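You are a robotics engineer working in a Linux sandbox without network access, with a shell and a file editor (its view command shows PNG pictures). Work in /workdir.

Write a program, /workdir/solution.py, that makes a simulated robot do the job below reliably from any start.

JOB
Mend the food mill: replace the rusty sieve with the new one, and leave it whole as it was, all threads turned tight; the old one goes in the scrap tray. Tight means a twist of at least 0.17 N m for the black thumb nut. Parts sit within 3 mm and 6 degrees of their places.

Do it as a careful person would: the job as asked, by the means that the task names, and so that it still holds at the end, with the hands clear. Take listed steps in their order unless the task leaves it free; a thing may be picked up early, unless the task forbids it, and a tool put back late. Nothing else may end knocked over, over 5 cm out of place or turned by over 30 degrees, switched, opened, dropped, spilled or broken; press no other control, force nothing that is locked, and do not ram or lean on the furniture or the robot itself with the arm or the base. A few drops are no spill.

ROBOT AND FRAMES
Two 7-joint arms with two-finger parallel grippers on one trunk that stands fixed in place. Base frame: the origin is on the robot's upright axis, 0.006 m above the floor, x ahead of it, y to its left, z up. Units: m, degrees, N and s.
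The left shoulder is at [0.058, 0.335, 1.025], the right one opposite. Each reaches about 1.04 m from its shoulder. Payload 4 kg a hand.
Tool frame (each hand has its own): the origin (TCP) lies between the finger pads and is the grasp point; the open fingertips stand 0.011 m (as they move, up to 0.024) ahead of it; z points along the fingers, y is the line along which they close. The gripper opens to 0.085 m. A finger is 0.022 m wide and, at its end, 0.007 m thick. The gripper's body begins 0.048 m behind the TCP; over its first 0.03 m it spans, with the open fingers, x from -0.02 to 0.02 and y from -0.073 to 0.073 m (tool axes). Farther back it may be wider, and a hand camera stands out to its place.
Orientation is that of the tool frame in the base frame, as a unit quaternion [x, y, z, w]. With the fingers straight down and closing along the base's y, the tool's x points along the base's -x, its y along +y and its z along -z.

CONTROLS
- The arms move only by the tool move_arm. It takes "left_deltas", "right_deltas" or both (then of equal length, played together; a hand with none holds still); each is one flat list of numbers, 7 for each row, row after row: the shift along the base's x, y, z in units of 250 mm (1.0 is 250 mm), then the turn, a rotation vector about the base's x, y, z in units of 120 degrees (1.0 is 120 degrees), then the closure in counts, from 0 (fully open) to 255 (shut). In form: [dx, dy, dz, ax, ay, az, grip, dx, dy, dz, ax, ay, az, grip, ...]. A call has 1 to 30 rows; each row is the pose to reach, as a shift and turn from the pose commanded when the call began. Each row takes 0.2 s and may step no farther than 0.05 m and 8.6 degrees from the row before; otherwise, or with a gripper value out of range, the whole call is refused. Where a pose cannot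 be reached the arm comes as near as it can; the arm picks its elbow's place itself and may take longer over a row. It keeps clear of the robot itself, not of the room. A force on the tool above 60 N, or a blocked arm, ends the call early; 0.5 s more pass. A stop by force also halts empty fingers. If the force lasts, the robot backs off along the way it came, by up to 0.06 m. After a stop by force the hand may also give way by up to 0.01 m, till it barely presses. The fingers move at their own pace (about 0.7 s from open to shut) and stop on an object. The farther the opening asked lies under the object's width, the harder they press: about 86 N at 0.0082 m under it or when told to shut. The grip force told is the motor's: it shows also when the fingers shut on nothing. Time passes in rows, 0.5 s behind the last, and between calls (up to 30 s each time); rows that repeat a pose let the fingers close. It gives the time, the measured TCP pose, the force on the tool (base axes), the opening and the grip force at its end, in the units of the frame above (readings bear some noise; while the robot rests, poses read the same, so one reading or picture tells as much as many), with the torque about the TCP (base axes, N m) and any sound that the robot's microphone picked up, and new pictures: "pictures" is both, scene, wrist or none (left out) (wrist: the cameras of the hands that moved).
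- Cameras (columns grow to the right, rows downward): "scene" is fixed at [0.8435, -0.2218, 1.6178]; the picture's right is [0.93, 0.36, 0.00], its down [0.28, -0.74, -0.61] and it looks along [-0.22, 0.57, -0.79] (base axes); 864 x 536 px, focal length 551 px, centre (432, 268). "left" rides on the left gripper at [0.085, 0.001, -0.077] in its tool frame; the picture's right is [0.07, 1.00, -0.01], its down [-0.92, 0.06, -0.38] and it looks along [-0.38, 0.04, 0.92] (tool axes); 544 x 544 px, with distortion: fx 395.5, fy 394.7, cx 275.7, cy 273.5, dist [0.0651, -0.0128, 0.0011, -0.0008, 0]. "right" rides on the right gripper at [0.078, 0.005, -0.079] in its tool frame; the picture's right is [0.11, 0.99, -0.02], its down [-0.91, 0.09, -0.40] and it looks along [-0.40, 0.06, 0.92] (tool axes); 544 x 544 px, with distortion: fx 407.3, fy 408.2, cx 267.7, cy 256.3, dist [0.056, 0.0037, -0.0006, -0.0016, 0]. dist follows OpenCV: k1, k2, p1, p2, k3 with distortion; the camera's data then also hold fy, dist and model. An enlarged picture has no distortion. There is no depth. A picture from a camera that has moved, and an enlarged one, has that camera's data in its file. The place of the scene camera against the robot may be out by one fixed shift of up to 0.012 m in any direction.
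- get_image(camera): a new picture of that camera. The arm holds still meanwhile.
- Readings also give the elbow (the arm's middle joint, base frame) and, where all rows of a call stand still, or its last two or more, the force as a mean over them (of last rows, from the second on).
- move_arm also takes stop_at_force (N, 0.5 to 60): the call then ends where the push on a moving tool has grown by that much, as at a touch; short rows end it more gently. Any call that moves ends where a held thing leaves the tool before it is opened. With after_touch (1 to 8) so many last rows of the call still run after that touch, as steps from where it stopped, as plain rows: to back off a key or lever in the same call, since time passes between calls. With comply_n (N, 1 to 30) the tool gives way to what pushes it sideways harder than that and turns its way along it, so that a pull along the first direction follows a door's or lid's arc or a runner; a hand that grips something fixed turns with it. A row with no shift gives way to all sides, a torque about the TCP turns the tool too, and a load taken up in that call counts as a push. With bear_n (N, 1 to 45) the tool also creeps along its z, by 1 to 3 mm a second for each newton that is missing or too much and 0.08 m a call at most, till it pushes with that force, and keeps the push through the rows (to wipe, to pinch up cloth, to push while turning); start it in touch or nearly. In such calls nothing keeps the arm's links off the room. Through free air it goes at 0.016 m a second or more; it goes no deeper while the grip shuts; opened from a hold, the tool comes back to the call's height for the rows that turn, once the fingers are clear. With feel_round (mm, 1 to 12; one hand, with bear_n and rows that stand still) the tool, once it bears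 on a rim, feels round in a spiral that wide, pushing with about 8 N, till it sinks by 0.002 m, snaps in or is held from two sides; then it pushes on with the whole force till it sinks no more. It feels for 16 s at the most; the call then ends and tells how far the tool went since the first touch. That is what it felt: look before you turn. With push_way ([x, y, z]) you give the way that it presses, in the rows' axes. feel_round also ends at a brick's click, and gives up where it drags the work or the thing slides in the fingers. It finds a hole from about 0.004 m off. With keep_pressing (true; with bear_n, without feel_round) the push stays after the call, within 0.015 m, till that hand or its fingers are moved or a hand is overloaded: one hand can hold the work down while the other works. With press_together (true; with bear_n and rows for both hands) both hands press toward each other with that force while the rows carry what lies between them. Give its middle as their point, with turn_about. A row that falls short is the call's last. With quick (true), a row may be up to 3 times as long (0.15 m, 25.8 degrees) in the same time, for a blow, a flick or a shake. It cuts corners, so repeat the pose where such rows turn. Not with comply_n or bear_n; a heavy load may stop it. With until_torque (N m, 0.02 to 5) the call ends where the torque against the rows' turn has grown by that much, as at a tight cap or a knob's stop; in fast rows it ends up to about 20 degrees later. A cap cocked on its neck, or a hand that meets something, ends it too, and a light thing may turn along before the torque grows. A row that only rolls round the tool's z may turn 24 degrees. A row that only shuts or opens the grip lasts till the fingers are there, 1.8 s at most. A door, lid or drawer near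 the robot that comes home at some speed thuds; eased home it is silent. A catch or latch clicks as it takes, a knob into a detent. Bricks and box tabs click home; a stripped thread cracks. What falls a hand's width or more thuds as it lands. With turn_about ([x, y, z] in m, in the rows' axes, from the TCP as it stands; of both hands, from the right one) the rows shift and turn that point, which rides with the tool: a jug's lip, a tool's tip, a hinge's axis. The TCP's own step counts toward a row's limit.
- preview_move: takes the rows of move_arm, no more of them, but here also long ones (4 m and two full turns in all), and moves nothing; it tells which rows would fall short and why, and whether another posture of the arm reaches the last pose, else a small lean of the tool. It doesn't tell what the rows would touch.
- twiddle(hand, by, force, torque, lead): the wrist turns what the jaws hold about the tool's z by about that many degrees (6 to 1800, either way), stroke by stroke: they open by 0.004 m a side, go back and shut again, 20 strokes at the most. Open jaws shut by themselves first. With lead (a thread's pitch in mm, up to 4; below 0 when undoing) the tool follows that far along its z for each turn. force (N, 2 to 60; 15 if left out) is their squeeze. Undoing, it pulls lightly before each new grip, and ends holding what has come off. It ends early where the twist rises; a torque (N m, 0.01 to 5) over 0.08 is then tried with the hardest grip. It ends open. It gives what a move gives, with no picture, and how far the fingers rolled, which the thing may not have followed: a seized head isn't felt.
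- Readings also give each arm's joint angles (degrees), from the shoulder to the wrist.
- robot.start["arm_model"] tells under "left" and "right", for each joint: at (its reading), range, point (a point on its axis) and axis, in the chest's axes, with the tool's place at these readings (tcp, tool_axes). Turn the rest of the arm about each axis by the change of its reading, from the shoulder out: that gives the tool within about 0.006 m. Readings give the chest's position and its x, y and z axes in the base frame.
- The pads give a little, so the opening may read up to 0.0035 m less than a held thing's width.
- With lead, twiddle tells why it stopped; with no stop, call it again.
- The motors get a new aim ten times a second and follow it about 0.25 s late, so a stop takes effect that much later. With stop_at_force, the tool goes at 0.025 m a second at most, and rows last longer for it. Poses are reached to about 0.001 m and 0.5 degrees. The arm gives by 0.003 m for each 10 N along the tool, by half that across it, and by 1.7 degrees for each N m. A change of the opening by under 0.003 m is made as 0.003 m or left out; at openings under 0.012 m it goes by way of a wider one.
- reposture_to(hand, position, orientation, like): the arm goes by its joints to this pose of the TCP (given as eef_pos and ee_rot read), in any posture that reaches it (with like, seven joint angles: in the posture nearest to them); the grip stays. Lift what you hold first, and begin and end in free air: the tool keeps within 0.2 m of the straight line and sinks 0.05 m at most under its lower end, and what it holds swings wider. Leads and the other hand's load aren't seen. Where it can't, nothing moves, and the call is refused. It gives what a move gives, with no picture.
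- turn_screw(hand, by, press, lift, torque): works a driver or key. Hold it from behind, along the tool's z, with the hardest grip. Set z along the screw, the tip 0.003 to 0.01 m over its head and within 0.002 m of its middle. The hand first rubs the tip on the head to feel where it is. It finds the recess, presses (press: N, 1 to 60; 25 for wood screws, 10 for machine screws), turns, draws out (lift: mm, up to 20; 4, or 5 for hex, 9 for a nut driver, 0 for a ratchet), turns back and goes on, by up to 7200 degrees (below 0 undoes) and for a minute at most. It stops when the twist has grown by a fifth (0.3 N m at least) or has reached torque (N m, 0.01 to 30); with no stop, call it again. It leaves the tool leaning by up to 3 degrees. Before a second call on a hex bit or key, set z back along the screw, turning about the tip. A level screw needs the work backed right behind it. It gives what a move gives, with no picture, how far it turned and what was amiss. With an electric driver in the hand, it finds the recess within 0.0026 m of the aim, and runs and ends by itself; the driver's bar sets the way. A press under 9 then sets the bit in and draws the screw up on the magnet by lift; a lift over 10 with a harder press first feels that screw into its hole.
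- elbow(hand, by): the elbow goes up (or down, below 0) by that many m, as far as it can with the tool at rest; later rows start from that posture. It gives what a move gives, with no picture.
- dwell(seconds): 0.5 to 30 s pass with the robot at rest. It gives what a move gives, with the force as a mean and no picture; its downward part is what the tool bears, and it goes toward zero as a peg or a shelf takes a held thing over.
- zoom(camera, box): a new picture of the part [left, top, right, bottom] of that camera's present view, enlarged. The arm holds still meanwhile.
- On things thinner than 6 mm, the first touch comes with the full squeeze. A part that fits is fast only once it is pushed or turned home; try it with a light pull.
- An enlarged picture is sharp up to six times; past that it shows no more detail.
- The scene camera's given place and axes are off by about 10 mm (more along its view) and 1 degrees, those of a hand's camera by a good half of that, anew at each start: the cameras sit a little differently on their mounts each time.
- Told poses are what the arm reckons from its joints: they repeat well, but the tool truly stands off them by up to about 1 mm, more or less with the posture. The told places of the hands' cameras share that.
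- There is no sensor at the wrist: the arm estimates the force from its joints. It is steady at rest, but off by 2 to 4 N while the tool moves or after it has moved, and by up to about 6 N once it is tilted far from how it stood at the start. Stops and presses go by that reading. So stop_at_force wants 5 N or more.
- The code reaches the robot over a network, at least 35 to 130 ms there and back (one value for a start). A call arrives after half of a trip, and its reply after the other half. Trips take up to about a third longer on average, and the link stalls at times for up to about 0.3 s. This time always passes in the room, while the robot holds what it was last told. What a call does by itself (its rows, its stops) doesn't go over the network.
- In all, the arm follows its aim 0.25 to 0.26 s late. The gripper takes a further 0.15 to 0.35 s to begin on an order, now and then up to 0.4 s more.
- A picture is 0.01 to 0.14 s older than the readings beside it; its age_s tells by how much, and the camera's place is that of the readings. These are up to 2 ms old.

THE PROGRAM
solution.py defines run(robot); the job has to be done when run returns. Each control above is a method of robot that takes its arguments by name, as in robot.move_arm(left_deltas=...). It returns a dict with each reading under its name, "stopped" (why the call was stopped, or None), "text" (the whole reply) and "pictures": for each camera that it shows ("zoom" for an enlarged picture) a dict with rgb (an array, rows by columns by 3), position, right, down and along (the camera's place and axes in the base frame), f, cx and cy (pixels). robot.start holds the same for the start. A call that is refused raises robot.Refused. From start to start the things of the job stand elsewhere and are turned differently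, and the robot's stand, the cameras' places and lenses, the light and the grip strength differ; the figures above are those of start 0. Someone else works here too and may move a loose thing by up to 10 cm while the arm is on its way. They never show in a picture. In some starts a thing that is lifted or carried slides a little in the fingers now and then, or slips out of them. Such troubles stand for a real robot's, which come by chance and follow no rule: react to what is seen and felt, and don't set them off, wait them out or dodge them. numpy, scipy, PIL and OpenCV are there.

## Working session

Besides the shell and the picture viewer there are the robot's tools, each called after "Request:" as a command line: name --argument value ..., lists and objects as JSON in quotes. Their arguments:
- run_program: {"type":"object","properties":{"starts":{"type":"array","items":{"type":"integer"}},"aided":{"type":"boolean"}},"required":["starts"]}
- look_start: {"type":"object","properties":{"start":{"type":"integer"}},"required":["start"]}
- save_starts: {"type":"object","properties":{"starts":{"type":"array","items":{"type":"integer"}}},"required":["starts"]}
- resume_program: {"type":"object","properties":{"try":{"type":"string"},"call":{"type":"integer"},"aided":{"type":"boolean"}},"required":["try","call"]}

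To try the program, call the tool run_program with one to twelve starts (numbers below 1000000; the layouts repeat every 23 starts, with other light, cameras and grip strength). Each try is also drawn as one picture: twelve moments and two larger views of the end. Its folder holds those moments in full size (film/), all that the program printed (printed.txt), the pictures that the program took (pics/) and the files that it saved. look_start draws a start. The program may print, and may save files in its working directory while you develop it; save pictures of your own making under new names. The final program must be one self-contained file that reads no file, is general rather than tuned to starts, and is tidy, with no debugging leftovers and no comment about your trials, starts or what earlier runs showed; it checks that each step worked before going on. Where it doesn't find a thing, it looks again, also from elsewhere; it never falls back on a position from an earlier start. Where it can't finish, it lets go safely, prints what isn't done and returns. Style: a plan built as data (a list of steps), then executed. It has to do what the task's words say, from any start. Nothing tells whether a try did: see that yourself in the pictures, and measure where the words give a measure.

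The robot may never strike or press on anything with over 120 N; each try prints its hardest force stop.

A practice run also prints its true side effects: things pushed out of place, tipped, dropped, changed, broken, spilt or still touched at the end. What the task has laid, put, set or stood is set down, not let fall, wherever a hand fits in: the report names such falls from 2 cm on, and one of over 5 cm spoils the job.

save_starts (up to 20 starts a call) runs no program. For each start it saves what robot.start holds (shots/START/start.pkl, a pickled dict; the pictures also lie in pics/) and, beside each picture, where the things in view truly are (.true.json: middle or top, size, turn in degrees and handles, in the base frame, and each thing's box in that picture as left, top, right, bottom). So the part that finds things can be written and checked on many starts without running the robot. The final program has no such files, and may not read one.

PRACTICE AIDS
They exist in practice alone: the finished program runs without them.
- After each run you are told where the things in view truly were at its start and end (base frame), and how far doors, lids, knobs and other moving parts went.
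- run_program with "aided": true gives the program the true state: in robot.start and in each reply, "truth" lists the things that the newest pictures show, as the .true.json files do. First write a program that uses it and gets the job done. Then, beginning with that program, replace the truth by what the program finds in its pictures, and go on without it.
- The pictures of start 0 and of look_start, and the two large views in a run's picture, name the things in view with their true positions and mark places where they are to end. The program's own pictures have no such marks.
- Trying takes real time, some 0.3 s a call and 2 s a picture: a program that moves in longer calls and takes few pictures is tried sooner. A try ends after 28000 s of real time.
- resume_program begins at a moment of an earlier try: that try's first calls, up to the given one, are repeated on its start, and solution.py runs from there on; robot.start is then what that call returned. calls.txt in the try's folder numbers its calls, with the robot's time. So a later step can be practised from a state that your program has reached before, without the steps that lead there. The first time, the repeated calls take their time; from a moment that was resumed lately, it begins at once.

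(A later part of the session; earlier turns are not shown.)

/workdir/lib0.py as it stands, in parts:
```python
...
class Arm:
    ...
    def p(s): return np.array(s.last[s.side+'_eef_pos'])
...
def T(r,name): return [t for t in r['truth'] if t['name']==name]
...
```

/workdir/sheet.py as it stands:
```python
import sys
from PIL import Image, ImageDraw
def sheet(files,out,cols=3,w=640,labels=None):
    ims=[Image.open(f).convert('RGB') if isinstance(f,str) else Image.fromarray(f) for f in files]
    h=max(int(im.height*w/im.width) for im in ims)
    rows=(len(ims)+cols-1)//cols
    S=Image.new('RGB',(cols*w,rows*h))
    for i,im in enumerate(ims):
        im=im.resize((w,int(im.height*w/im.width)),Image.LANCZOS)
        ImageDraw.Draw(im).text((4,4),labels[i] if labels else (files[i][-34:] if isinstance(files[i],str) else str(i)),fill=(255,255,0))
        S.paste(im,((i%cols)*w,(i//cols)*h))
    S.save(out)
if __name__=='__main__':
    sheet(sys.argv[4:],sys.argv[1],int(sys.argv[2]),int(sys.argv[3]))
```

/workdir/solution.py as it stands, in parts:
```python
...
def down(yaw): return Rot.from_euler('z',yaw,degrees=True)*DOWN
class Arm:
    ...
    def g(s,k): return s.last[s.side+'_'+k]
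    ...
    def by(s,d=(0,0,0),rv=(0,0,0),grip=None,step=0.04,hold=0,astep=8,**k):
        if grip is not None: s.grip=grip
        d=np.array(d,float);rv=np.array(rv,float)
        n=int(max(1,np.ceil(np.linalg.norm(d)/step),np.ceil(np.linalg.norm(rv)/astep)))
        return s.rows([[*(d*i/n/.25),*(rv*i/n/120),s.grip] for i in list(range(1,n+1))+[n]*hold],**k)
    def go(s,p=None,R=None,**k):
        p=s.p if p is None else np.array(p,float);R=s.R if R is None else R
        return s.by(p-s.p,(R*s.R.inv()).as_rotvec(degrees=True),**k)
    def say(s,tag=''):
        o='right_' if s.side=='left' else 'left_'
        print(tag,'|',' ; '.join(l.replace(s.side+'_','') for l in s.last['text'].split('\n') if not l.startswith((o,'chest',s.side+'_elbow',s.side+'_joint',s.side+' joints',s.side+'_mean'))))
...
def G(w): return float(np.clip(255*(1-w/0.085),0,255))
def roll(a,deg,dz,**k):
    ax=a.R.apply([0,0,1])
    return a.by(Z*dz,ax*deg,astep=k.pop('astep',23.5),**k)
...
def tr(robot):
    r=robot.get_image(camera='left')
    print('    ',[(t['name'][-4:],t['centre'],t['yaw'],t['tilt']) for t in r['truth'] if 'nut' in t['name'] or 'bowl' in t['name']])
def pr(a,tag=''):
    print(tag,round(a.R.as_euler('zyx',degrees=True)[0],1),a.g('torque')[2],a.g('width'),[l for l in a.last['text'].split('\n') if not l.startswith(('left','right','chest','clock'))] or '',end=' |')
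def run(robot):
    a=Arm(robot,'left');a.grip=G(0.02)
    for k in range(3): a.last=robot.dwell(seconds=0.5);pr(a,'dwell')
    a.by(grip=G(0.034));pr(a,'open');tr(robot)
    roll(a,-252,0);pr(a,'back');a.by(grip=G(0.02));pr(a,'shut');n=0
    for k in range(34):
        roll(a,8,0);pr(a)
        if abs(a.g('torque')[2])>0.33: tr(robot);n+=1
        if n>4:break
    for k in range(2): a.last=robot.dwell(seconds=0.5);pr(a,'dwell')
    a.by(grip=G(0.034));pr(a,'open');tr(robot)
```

Request:
resume_program --try "012_start22" --call 308 --aided true

```text
start 22: the program ran to its end; ended at 506 s after 23 calls; force stops 0; side effects: the hand isn't clear of fm bridge; picture: runs/013_start22/film.png
truly, at the start (base frame, m): food mill bowl middle [0.519, 0.638, 0.763], turned -56.0 degrees; new sieve middle [0.608, 0.393, 0.725], turned -70.0 degrees; mill paddle middle [0.551, 0.59, 0.777], turned -56.0 degrees; blue mill bridge middle [0.551, 0.591, 0.797], turned -56.0 degrees; black thumb nut middle [0.465, 0.532, 0.812], turned -56.0 degrees; black thumb nut middle [0.638, 0.649, 0.814], turned 46.0 degrees; mill crank middle [0.568, 0.566, 0.825], turned -56.0 degrees; rusty sieve middle [0.551, 0.591, 0.745], turned -56.0 degrees; scrap top [0.807, 0.363, 0.717], turned -29.0 degrees; tablecloth clip middle [0.645, -0.016, 0.735], turned 51.0 degrees
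truly, at the end (base frame, m): food mill bowl middle [0.519, 0.634, 0.763], turned -56.0 degrees; new sieve middle [0.608, 0.393, 0.725], turned -70.0 degrees; mill paddle middle [0.552, 0.586, 0.777], turned -56.0 degrees; blue mill bridge middle [0.552, 0.586, 0.797], turned -56.0 degrees; black thumb nut middle [0.465, 0.528, 0.812], turned 104.0 degrees; black thumb nut middle [0.39, 0.71, 0.723], turned -99.0 degrees; mill crank middle [0.568, 0.561, 0.825], turned -56.0 degrees; rusty sieve middle [0.552, 0.586, 0.745], turned -56.0 degrees; scrap top [0.807, 0.363, 0.717], turned -29.0 degrees; scrap tray middle [0.807, 0.363, 0.724], turned -29.0 degrees; tablecloth clip middle [0.645, -0.016, 0.735], turned 51.0 degrees; leaflet middle [0.896, 0.619, 0.836], turned -40.0 degrees
dwell 165.5 0.15 0.0259  |dwell 165.7 0.16 0.0259  |dwell 165.6 0.11 0.0259  |open 165.7 0.09 0.0347  |     [('bowl', [0.519, 0.634, 0.763], -56.0, 0), (' nut', [0.465, 0.527, 0.812], 129.0, 0)]
back -86.5 0.05 0.0347  |shut -86.5 0.01 0.0259  | -78.8 0.23 0.0259  | -71.2 0.42 0.0259  |     [('bowl', [0.519, 0.634, 0.763], -56.0, 0), (' nut', [0.465, 0.527, 0.812], 115.0, 0)]
 -62.9 0.26 0.0259  | -55.1 0.4 0.0255  |     [('bowl', [0.519, 0.635, 0.763], -56.0, 0), (' nut', [0.465, 0.528, 0.812], 110.0, 0)]
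 -47.5 0.6 0.0259  |     [('bowl', [0.519, 0.635, 0.763], -56.0, 0), (' nut', [0.465, 0.529, 0.812], 107.0, 0)]
 -39.4 0.58 0.0259  |     [('bowl', [0.519, 0.635, 0.763], -56.0, 0), (' nut', [0.465, 0.528, 0.812], 103.0, 0)]
 -31.0 0.39 0.0259  |     [('bowl', [0.52, 0.635, 0.763], -56.0, 0), (' nut', [0.465, 0.528, 0.813], 103.0, 0)]
dwell -30.8 0.34 0.0259  |dwell -30.6 0.18 0.0259  |open -30.1 0.05 0.0347  |     [('bowl', [0.519, 0.634, 0.763], -56.0, 0), (' nut', [0.465, 0.528, 0.812], 104.0, 0)]
```

```bash
cd /workdir; python3 - <<'E'
s=open('solution.py').read()
s=s[:s.index('def run(robot)')]+'''def run(robot):
    a=Arm(robot,'left');a.grip=G(0.02)
    a.by(grip=G(0.034));pr(a,'open');tr(robot)
    roll(a,-200,0);pr(a,'back')
    a.last=robot.twiddle(hand='left',by=200,lead=1.25,force=20,torque=0.25);a.say('tw');tr(robot)
    a.go(R=down(0),grip=G(0.036))
    for w in (0.0235,0.022,0.0,):
        a.by(grip=G(w));pr(a,'shut');print(a.g('grip_force'))
        for k in range(4):
            roll(a,12,0);pr(a)
        a.by(grip=G(0.034));pr(a,'open');tr(robot)
'''
open('solution.py','w').write(s)
E
```

```text
(no output)
```

Request:
resume_program --try "012_start22" --call 308 --aided true

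```text
start 22: the program ran to its end; ended at 527 s after 27 calls; force stops 0; side effects: the hand isn't clear of fm bridge; picture: runs/014_start22/film.png
truly, at the start (base frame, m): food mill bowl middle [0.519, 0.638, 0.763], turned -56.0 degrees; new sieve middle [0.608, 0.393, 0.725], turned -70.0 degrees; mill paddle middle [0.551, 0.59, 0.777], turned -56.0 degrees; blue mill bridge middle [0.551, 0.591, 0.797], turned -56.0 degrees; black thumb nut middle [0.465, 0.532, 0.812], turned -56.0 degrees; black thumb nut middle [0.638, 0.649, 0.814], turned 46.0 degrees; mill crank middle [0.568, 0.566, 0.825], turned -56.0 degrees; rusty sieve middle [0.551, 0.591, 0.745], turned -56.0 degrees; scrap top [0.807, 0.363, 0.717], turned -29.0 degrees; tablecloth clip middle [0.645, -0.016, 0.735], turned 51.0 degrees
truly, at the end (base frame, m): food mill bowl middle [0.518, 0.634, 0.763], turned -57.0 degrees; new sieve middle [0.608, 0.393, 0.725], turned -70.0 degrees; mill paddle middle [0.549, 0.585, 0.777], turned -58.0 degrees; blue mill bridge middle [0.549, 0.585, 0.797], turned -57.0 degrees; black thumb nut middle [0.461, 0.529, 0.812], turned 84.0 degrees; mill crank middle [0.565, 0.56, 0.825], turned -58.0 degrees; rusty sieve middle [0.549, 0.585, 0.745], turned -57.0 degrees; scrap top [0.807, 0.363, 0.717], turned -29.0 degrees; scrap tray middle [0.807, 0.363, 0.724], turned -29.0 degrees; tablecloth clip middle [0.645, -0.016, 0.735], turned 51.0 degrees; leaflet middle [0.896, 0.619, 0.836], turned -40.0 degrees
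open 165.9 0.1 0.0347  |     [('bowl', [0.519, 0.634, 0.763], -56.0, 0), (' nut', [0.465, 0.527, 0.812], 130.0, 0), (' nut', [0.39, 0.71, 0.723], -99.0, 0)]
back -34.3 0.0 0.0347  |tw | clock: 502.8 ; eef_pos: [0.4659, 0.5271, 0.8273] ; ee_rot: [0.975, 0.222, -0.012, -0.005] ; ft_force: [1.5, 1.3, 0.2] ; torque: [-0.27, 0.21, 0.13] ; width: 0.0381 ; grip_force: 0.1 ; fingers rolled: 1.0 ; strokes: 2 ; stopped: the twist at the wrist rose to the torque asked for
     [('bowl', [0.519, 0.633, 0.763], -55.0, 0), (' nut', [0.465, 0.527, 0.812], 120.0, 0), (' nut', [0.39, 0.71, 0.723], -99.0, 0)]
shut 179.8 0.02 0.0255  |15.3
 -168.3 0.03 0.0255  | -156.3 0.01 0.0255  | -144.5 0.2 0.0255  | -132.2 0.16 0.0255  |open -132.2 0.03 0.0339  |     [('bowl', [0.518, 0.633, 0.763], -57.0, 0), (' nut', [0.461, 0.528, 0.812], 118.0, 0), (' nut', [0.39, 0.71, 0.723], -99.0, 0)]
shut -132.2 -0.06 0.0255  |29.7
 -121.0 0.47 0.0255  | -108.7 0.35 0.0255  | -96.8 0.44 0.0255  | -84.9 0.28 0.0255  |open -84.6 0.08 0.0347  |     [('bowl', [0.518, 0.633, 0.763], -57.0, 0), (' nut', [0.461, 0.529, 0.812], 112.0, 0), (' nut', [0.39, 0.71, 0.723], -99.0, 0)]
shut -84.6 0.03 0.0255  |78.8
 -73.4 0.61 0.0255  | -61.9 0.63 0.0255  | -50.1 0.91 0.0255  | -38.1 0.62 0.0259  |open -38.1 -0.05 0.0339  |     [('bowl', [0.518, 0.634, 0.763], -57.0, 0), (' nut', [0.461, 0.529, 0.812], 84.0, 0), (' nut', [0.39, 0.71, 0.723], -99.0, 0)]
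```

```bash
cd /workdir; cat >> lib0.py <<'E'
def frame(h,az=0,lean=0):
    h=np.radians(h);a=np.radians(az)
    R=Rot.from_matrix(np.array([[np.cos(h),np.sin(h),0],[np.sin(h),-np.cos(h),0],[0,0,-1]]).T)
    return Rot.from_rotvec(np.array([np.sin(a),-np.cos(a),0])*lean,degrees=True)*R
def like(side,p,R):
    sg=1 if side=='left' else -1
    S=np.array([0.06,0.33*sg,1.025]);w=p-0.3095*R.apply(Z)-S
    az=np.degrees(np.arctan2(w[1],w[0]));d=min(np.linalg.norm(w),0.734)
    j4=np.degrees(np.arccos((d*d-.4208**2-.3143**2)/(2*.4208*.3143)))
    j2=np.degrees(np.arctan2(np.hypot(*w[:2]),w[2])-np.arcsin(.3143*np.sin(np.radians(j4))/d))
    o=np.array([np.cos(np.radians(az)),np.sin(np.radians(az)),0]);z=R.apply(Z);x=R.apply([1,0,0])
    lean=np.degrees(np.arctan2(z@o,-z[2]));n=np.cross(Z,o)
    psi=np.degrees(np.arctan2(x@n,x@np.cross(z,n)))
    return [-sg*az,j2,0,j4,0,180-j2-j4-lean,-sg*psi]
def repo(a,p,R):
    l=like(a.side,p,R)
    try: a.last=a.r.reposture_to(hand=a.side,position=[float(v) for v in p],orientation=[float(v) for v in R.as_quat()],like=[float(v) for v in l])
    except a.r.Refused as e: print('refused',e);a.go(p,R)
    print(a.last['clock'],np.round(l),a.g('joint angles'),np.round(a.p-p,4))
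def shot(a,name,box=(0,0,544,544)):
    z=a.r.zoom(camera=a.side,box=[float(b) for b in box]);pic=z['pictures']['zoom']
    pic['tool']=(a.p,a.R.as_matrix(),a.g('width'));pic['truth']=z.get('truth')
    pickle.dump(pic,open(name+'.pkl','wb'))
E
cat lib0.py > solution.py; cat >> solution.py <<'E'
def run(robot):
    st=robot.start
    pickle.dump(st,open('start.pkl','wb'))
    c=np.array(T(st,'mill paddle')[0]['centre']);table=T(st,'new sieve')[0]['foot_top_z'][0]
    side='left' if c[1]>0 else 'right';sg=np.sign(c[1])
    o=Arm(robot,'right' if side=='left' else 'left')
    if o.p[1]*sg>-0.2: o.go([o.p[0],-0.2*sg,o.p[2]])
    a=Arm(robot,side);S=np.array([0.06,0.33*sg,1.025])
    def above(P,h,name):
        d=np.array(P)-S;az=np.degrees(np.arctan2(d[1],d[0]));D=np.hypot(*d[:2]);back=max(0,D-0.76)
        R=frame(az,az,22+np.degrees(np.arctan2(back,h)))
        C=np.array([P[0],P[1],table+h])-back*np.array([*d[:2],0])/D
        repo(a,C-R.apply([0.08,0,-0.077]),R);shot(a,name)
        return az
    az=above(c,0.38,'v0')
    pickle.dump(robot.get_image(camera=side)['pictures'][side],open('v0w.pkl','wb'))
    above((np.array(T(st,'new sieve')[0]['centre'])+T(st,'scrap')[0]['top'])/2,0.38,'v1')
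    for i,psi in enumerate((-80,0,80)):
        R=frame(az+psi);p=np.array([c[0],c[1],table+0.2]);repo(a,p,R);shot(a,'m%d'%i)
    a.by(grip=255);shot(a,'shut')
    a.by(grip=0)
    R=frame(az,az,35);repo(a,p-0.05*R.apply([1,0,0])+Z*0.02,R);shot(a,'m3')
E
```

```text
(no output)
```

Request:
run_program --starts '[22,8,17,16]' --aided true

```text
start 22: the program ran to its end; ended at 36 s after 17 calls; force stops 0; side effects: none; picture: runs/015_start22/film.png
truly, at the start (base frame, m): food mill bowl middle [0.519, 0.638, 0.763], turned -56.0 degrees; new sieve middle [0.608, 0.393, 0.725], turned -70.0 degrees; mill paddle middle [0.551, 0.59, 0.777], turned -56.0 degrees; blue mill bridge middle [0.551, 0.591, 0.797], turned -56.0 degrees; black thumb nut middle [0.465, 0.532, 0.812], turned -56.0 degrees; black thumb nut middle [0.638, 0.649, 0.814], turned 46.0 degrees; mill crank middle [0.568, 0.566, 0.825], turned -56.0 degrees; rusty sieve middle [0.551, 0.591, 0.745], turned -56.0 degrees; scrap top [0.807, 0.363, 0.717], turned -29.0 degrees; tablecloth clip middle [0.645, -0.016, 0.735], turned 51.0 degrees
truly, at the end (base frame, m): food mill bowl middle [0.519, 0.638, 0.763], turned -56.0 degrees; new sieve middle [0.608, 0.393, 0.725], turned -70.0 degrees; mill paddle middle [0.551, 0.59, 0.777], turned -56.0 degrees; blue mill bridge middle [0.551, 0.591, 0.797], turned -56.0 degrees; black thumb nut middle [0.465, 0.532, 0.812], turned -56.0 degrees; black thumb nut middle [0.638, 0.649, 0.814], turned 46.0 degrees; mill crank middle [0.568, 0.566, 0.825], turned -56.0 degrees; rusty sieve middle [0.551, 0.591, 0.745], turned -56.0 degrees; scrap top [0.807, 0.363, 0.717], turned -29.0 degrees; leaflet middle [0.896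, 0.619, 0.836], turned -40.0 degrees; scrap tray middle [0.807, 0.363, 0.724], turned -29.0 degrees
9.8 [-28.  16.   0. 102.   0.  39.   0.] [-26.8, 16.3, 1.5, 102.1, -0.6, 39.8, 0.5] [-0.0003 -0.0005 -0.0001]
12.0 [-4. 28.  0. 84.  0. 46. -0.] [-5.3, 28.0, -1.5, 84.1, 0.9, 46.0, -0.6] [ 0.0004 -0.0006 -0.0007]
16.9 [-28.  40.   0.  74.   0.  66.  80.] [-28.4, 39.7, -0.9, 74.0, 0.7, 66.4, 79.4] [ 0.0002 -0.0003  0.0001]
21.8 [-28.  40.   0.  74.   0.  66.  -0.] [-27.6, 39.5, 1.0, 74.2, -0.9, 66.2, 0.8] [0.0002 0.     0.0004]
26.6 [-28.  40.   0.  74.   0.  66. -80.] [-27.0, 39.4, 1.9, 74.5, -1.5, 65.9, -78.4] [ 0.0001 -0.0002 -0.0002]
35.7 [-28.  22.   0. 123.   0.  -0.   0.] [-28.8, 21.9, -0.7, 123.1, 2.3, 0.0, -2.2] [-0.0001 -0.     -0.0001]

start 8: the program ran to its end; ended at 33 s after 16 calls; force stops 0; side effects: none; picture: runs/015_start8/film.png
truly, at the start (base frame, m): food mill bowl middle [0.602, 0.541, 0.77], turned -37.0 degrees; new sieve middle [0.793, 0.368, 0.732], turned 150.0 degrees; mill paddle middle [0.648, 0.507, 0.784], turned -37.0 degrees; blue mill bridge middle [0.648, 0.507, 0.805], turned -37.0 degrees; black thumb nut middle [0.584, 0.424, 0.821], turned -86.0 degrees; black thumb nut middle [0.711, 0.59, 0.82], turned 61.0 degrees; mill crank middle [0.672, 0.488, 0.832], turned -37.0 degrees; rusty sieve middle [0.648, 0.507, 0.752], turned -37.0 degrees; scrap top [0.952, 0.095, 0.724], turned -56.0 degrees; tablecloth clip middle [0.695, -0.182, 0.742], turned 35.0 degrees; magazine middle [0.845, -0.461, 0.795], turned 29.0 degrees; magazine middle [0.845, -0.448, 0.785], turned 48.0 degrees; magazine middle [0.849, -0.469, 0.805], turned 32.0 degrees; magazine middle [0.846, -0.449, 0.775], turned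 22.0 degrees; magazine middle [0.858, -0.462, 0.765], turned 26.0 degrees
truly, at the end (base frame, m): food mill bowl middle [0.602, 0.541, 0.77], turned -37.0 degrees; new sieve middle [0.793, 0.368, 0.732], turned 150.0 degrees; mill paddle middle [0.648, 0.507, 0.784], turned -37.0 degrees; blue mill bridge middle [0.648, 0.507, 0.805], turned -37.0 degrees; black thumb nut middle [0.584, 0.424, 0.821], turned -86.0 degrees; black thumb nut middle [0.711, 0.59, 0.82], turned 61.0 degrees; mill crank middle [0.672, 0.488, 0.832], turned -37.0 degrees; rusty sieve middle [0.648, 0.507, 0.752], turned -37.0 degrees; scrap top [0.952, 0.095, 0.724], turned -56.0 degrees; tablecloth clip middle [0.695, -0.182, 0.742], turned 35.0 degrees; magazine middle [0.845, -0.461, 0.795], turned 29.0 degrees; magazine middle [0.845, -0.448, 0.785], turned 48.0 degrees; magazine middle [0.849, -0.469, 0.805], turned 32.0 degrees; magazine middle [0.846, -0.449, 0.775], turned 22.0 degrees; magazine middle [0.858, -0.462, 0.765], turned 26.0 degrees
7.8 [-17.  23.   0.  91.   0.  44.   0.] [-16.3, 23.1, 0.9, 90.6, -0.6, 44.4, 0.5] [-0.0001 -0.0003 -0.0004]
9.8 [ 7. 40.  0. 66.  0. 43. -0.] [6.1, 40.1, -1.4, 66.1, 1.3, 43.1, -0.7] [ 0.     -0.0008 -0.0003]
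14.7 [-17.  47.   0.  57.   0.  75.  80.] [-16.8, 47.3, 0.2, 57.6, -0.2, 74.8, 80.2] [ 0.0001 -0.0001 -0.0005]
19.5 [-17.  47.   0.  57.   0.  75.  -0.] [-16.7, 47.5, 0.7, 57.2, -0.6, 75.3, 0.3] [ 0.     -0.0001 -0.0001]
24.4 [-17.  47.   0.  57.   0.  75. -80.] [-16.0, 47.3, 2.2, 57.5, -1.9, 75.1, -78.7] [ 0.     -0.0005 -0.0002]
32.6 [-17.  27.   0. 112.   0.   6.  -0.] [-17.4, 26.6, -0.8, 112.0, 4.1, 6.4, -4.1] [ 0.0005 -0.0001  0.0005]

start 17: the program ran to its end; ended at 36 s after 17 calls; force stops 0; side effects: none; picture: runs/015_start17/film.png
truly, at the start (base frame, m): food mill bowl middle [0.702, -0.395, 0.766], turned -126.0 degrees; new sieve middle [0.359, -0.778, 0.729], turned -70.0 degrees; mill paddle middle [0.669, -0.442, 0.781], turned -126.0 degrees; blue mill bridge middle [0.669, -0.442, 0.801], turned -126.0 degrees; black thumb nut middle [0.584, -0.38, 0.817], turned -126.0 degrees; black thumb nut middle [0.753, -0.503, 0.817], turned -31.0 degrees; mill crank middle [0.651, -0.466, 0.829], turned -126.0 degrees; rusty sieve middle [0.669, -0.442, 0.749], turned -126.0 degrees; scrap top [0.459, -0.569, 0.721], turned -125.0 degrees; scrap tray middle [0.459, -0.569, 0.728], turned -125.0 degrees
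truly, at the end (base frame, m): food mill bowl middle [0.702, -0.395, 0.766], turned -126.0 degrees; new sieve middle [0.359, -0.778, 0.729], turned -70.0 degrees; mill paddle middle [0.669, -0.442, 0.781], turned -126.0 degrees; blue mill bridge middle [0.669, -0.442, 0.801], turned -126.0 degrees; black thumb nut middle [0.584, -0.38, 0.817], turned -126.0 degrees; black thumb nut middle [0.753, -0.503, 0.817], turned -31.0 degrees; mill crank middle [0.651, -0.466, 0.829], turned -126.0 degrees; rusty sieve middle [0.669, -0.442, 0.749], turned -126.0 degrees; scrap top [0.459, -0.569, 0.721], turned -125.0 degrees; scrap tray middle [0.459, -0.569, 0.728], turned -125.0 degrees; leaflet middle [0.663, -0.866, 0.848], turned -128.0 degrees
10.1 [-10.  24.   0.  90.   0.  44.  -0.] [-11.6, 23.9, -1.5, 89.8, 1.0, 44.3, -0.6] [-0.      0.0001  0.0004]
12.6 [-45.   8.   0. 113.   0.  38.  -0.] [-44.2, 7.9, 0.8, 112.4, -0.6, 37.8, 0.8] [-0.0002 -0.0004 -0.0005]
17.5 [-10.  48.   0.  56.   0.  76. -80.] [-10.6, 48.6, -0.1, 55.6, 0.1, 75.9, -79.9] [ 0.0005 -0.0002 -0.0001]
22.4 [-10.  48.   0.  56.   0.  76.  -0.] [-10.9, 48.5, -1.2, 55.8, 1.2, 75.7, -0.9] [ 0.0002 -0.0001  0.0001]
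27.3 [-10.  48.   0.  56.   0.  76.  80.] [-11.1, 48.3, -1.3, 56.1, 1.0, 75.4, 79.4] [ 0.0002 -0.0002  0.0002]
36.0 [-10.  27.   0. 111.   0.   6.  -0.] [-10.2, 27.4, 0.5, 111.3, -3.0, 6.4, 2.8] [ 0.0003  0.0007 -0.    ]

start 16: the program ran to its end; ended at 34 s after 16 calls; force stops 0; side effects: none; picture: runs/015_start16/film.png
truly, at the start (base frame, m): food mill bowl middle [0.636, 0.603, 0.778], turned -67.0 degrees; new sieve middle [0.764, 0.371, 0.741], turned 19.0 degrees; mill paddle middle [0.658, 0.552, 0.792], turned -67.0 degrees; blue mill bridge middle [0.658, 0.552, 0.812], turned -67.0 degrees; black thumb nut middle [0.564, 0.511, 0.827], turned -67.0 degrees; black thumb nut middle [0.752, 0.592, 0.829], turned -74.0 degrees; mill crank middle [0.67, 0.525, 0.839], turned -67.0 degrees; rusty sieve middle [0.658, 0.552, 0.76], turned -67.0 degrees; scrap top [0.948, 0.149, 0.733], turned -41.0 degrees; tablecloth clip middle [0.71, -0.142, 0.751], turned 38.0 degrees
truly, at the end (base frame, m): food mill bowl middle [0.636, 0.603, 0.778], turned -67.0 degrees; new sieve middle [0.764, 0.371, 0.741], turned 19.0 degrees; mill paddle middle [0.658, 0.552, 0.792], turned -67.0 degrees; blue mill bridge middle [0.658, 0.552, 0.812], turned -67.0 degrees; black thumb nut middle [0.564, 0.511, 0.827], turned -67.0 degrees; black thumb nut middle [0.752, 0.592, 0.829], turned -74.0 degrees; mill crank middle [0.67, 0.525, 0.839], turned -67.0 degrees; rusty sieve middle [0.658, 0.552, 0.76], turned -67.0 degrees; scrap top [0.948, 0.149, 0.733], turned -41.0 degrees; tablecloth clip middle [0.71, -0.142, 0.751], turned 38.0 degrees
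7.8 [-20.  26.   0.  85.   0.  48.  -0.] [-20.0, 25.6, 0.5, 84.8, 0.0, 47.5, 0.0] [ 0.0003 -0.0003  0.0006]
10.5 [ 5. 41.  0. 62.  0. 50.  0.] [3.9, 40.5, -1.7, 62.0, 1.3, 49.6, -0.3] [-0.0001  0.0016  0.0001]
16.1 [-20.  51.   0.  48.   0.  81.  80.] [-20.7, 51.3, -0.7, 47.7, 0.6, 81.2, 79.6] [ 0.0004 -0.0004 -0.0001]
20.9 [-20.  51.   0.  48.   0.  81.   0.] [-20.0, 51.1, 1.4, 48.1, -1.2, 80.9, 0.8] [-0.0001 -0.0001 -0.0001]
25.8 [-20.  51.   0.  48.   0.  81. -80.] [-20.1, 51.0, 1.3, 48.3, -1.2, 80.6, -79.4] [-0.0001  0.0004  0.    ]
34.2 [-20.  28.   0. 107.   0.  10.  -0.] [-22.0, 27.9, -1.9, 107.2, 4.2, 9.8, -3.9] [-0.0007  0.0004  0.0004]
```

```bash
cd /workdir; ls runs; cat > pk.py <<'E'
import sys,pickle
from sheet import sheet
fs=sys.argv[3:]
sheet([pickle.load(open(f,'rb'))['rgb'] for f in fs],'v/a.jpg',int(sys.argv[1]),int(sys.argv[2]),[f[5:] for f in fs])
E
python3 pk.py 4 440 $(for d in $(ls -d runs/* | tail -4); do echo $d/v0.pkl $d/v1.pkl $d/m1.pkl $d/shut.pkl; done)
```

```text
003_start22
004_start22
005_start22
006_start22
007_start22
008_start22
009_start22
010_start22
011_start22
012_start22
013_start22
014_start22
015_start16
015_start17
015_start22
015_start8
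```

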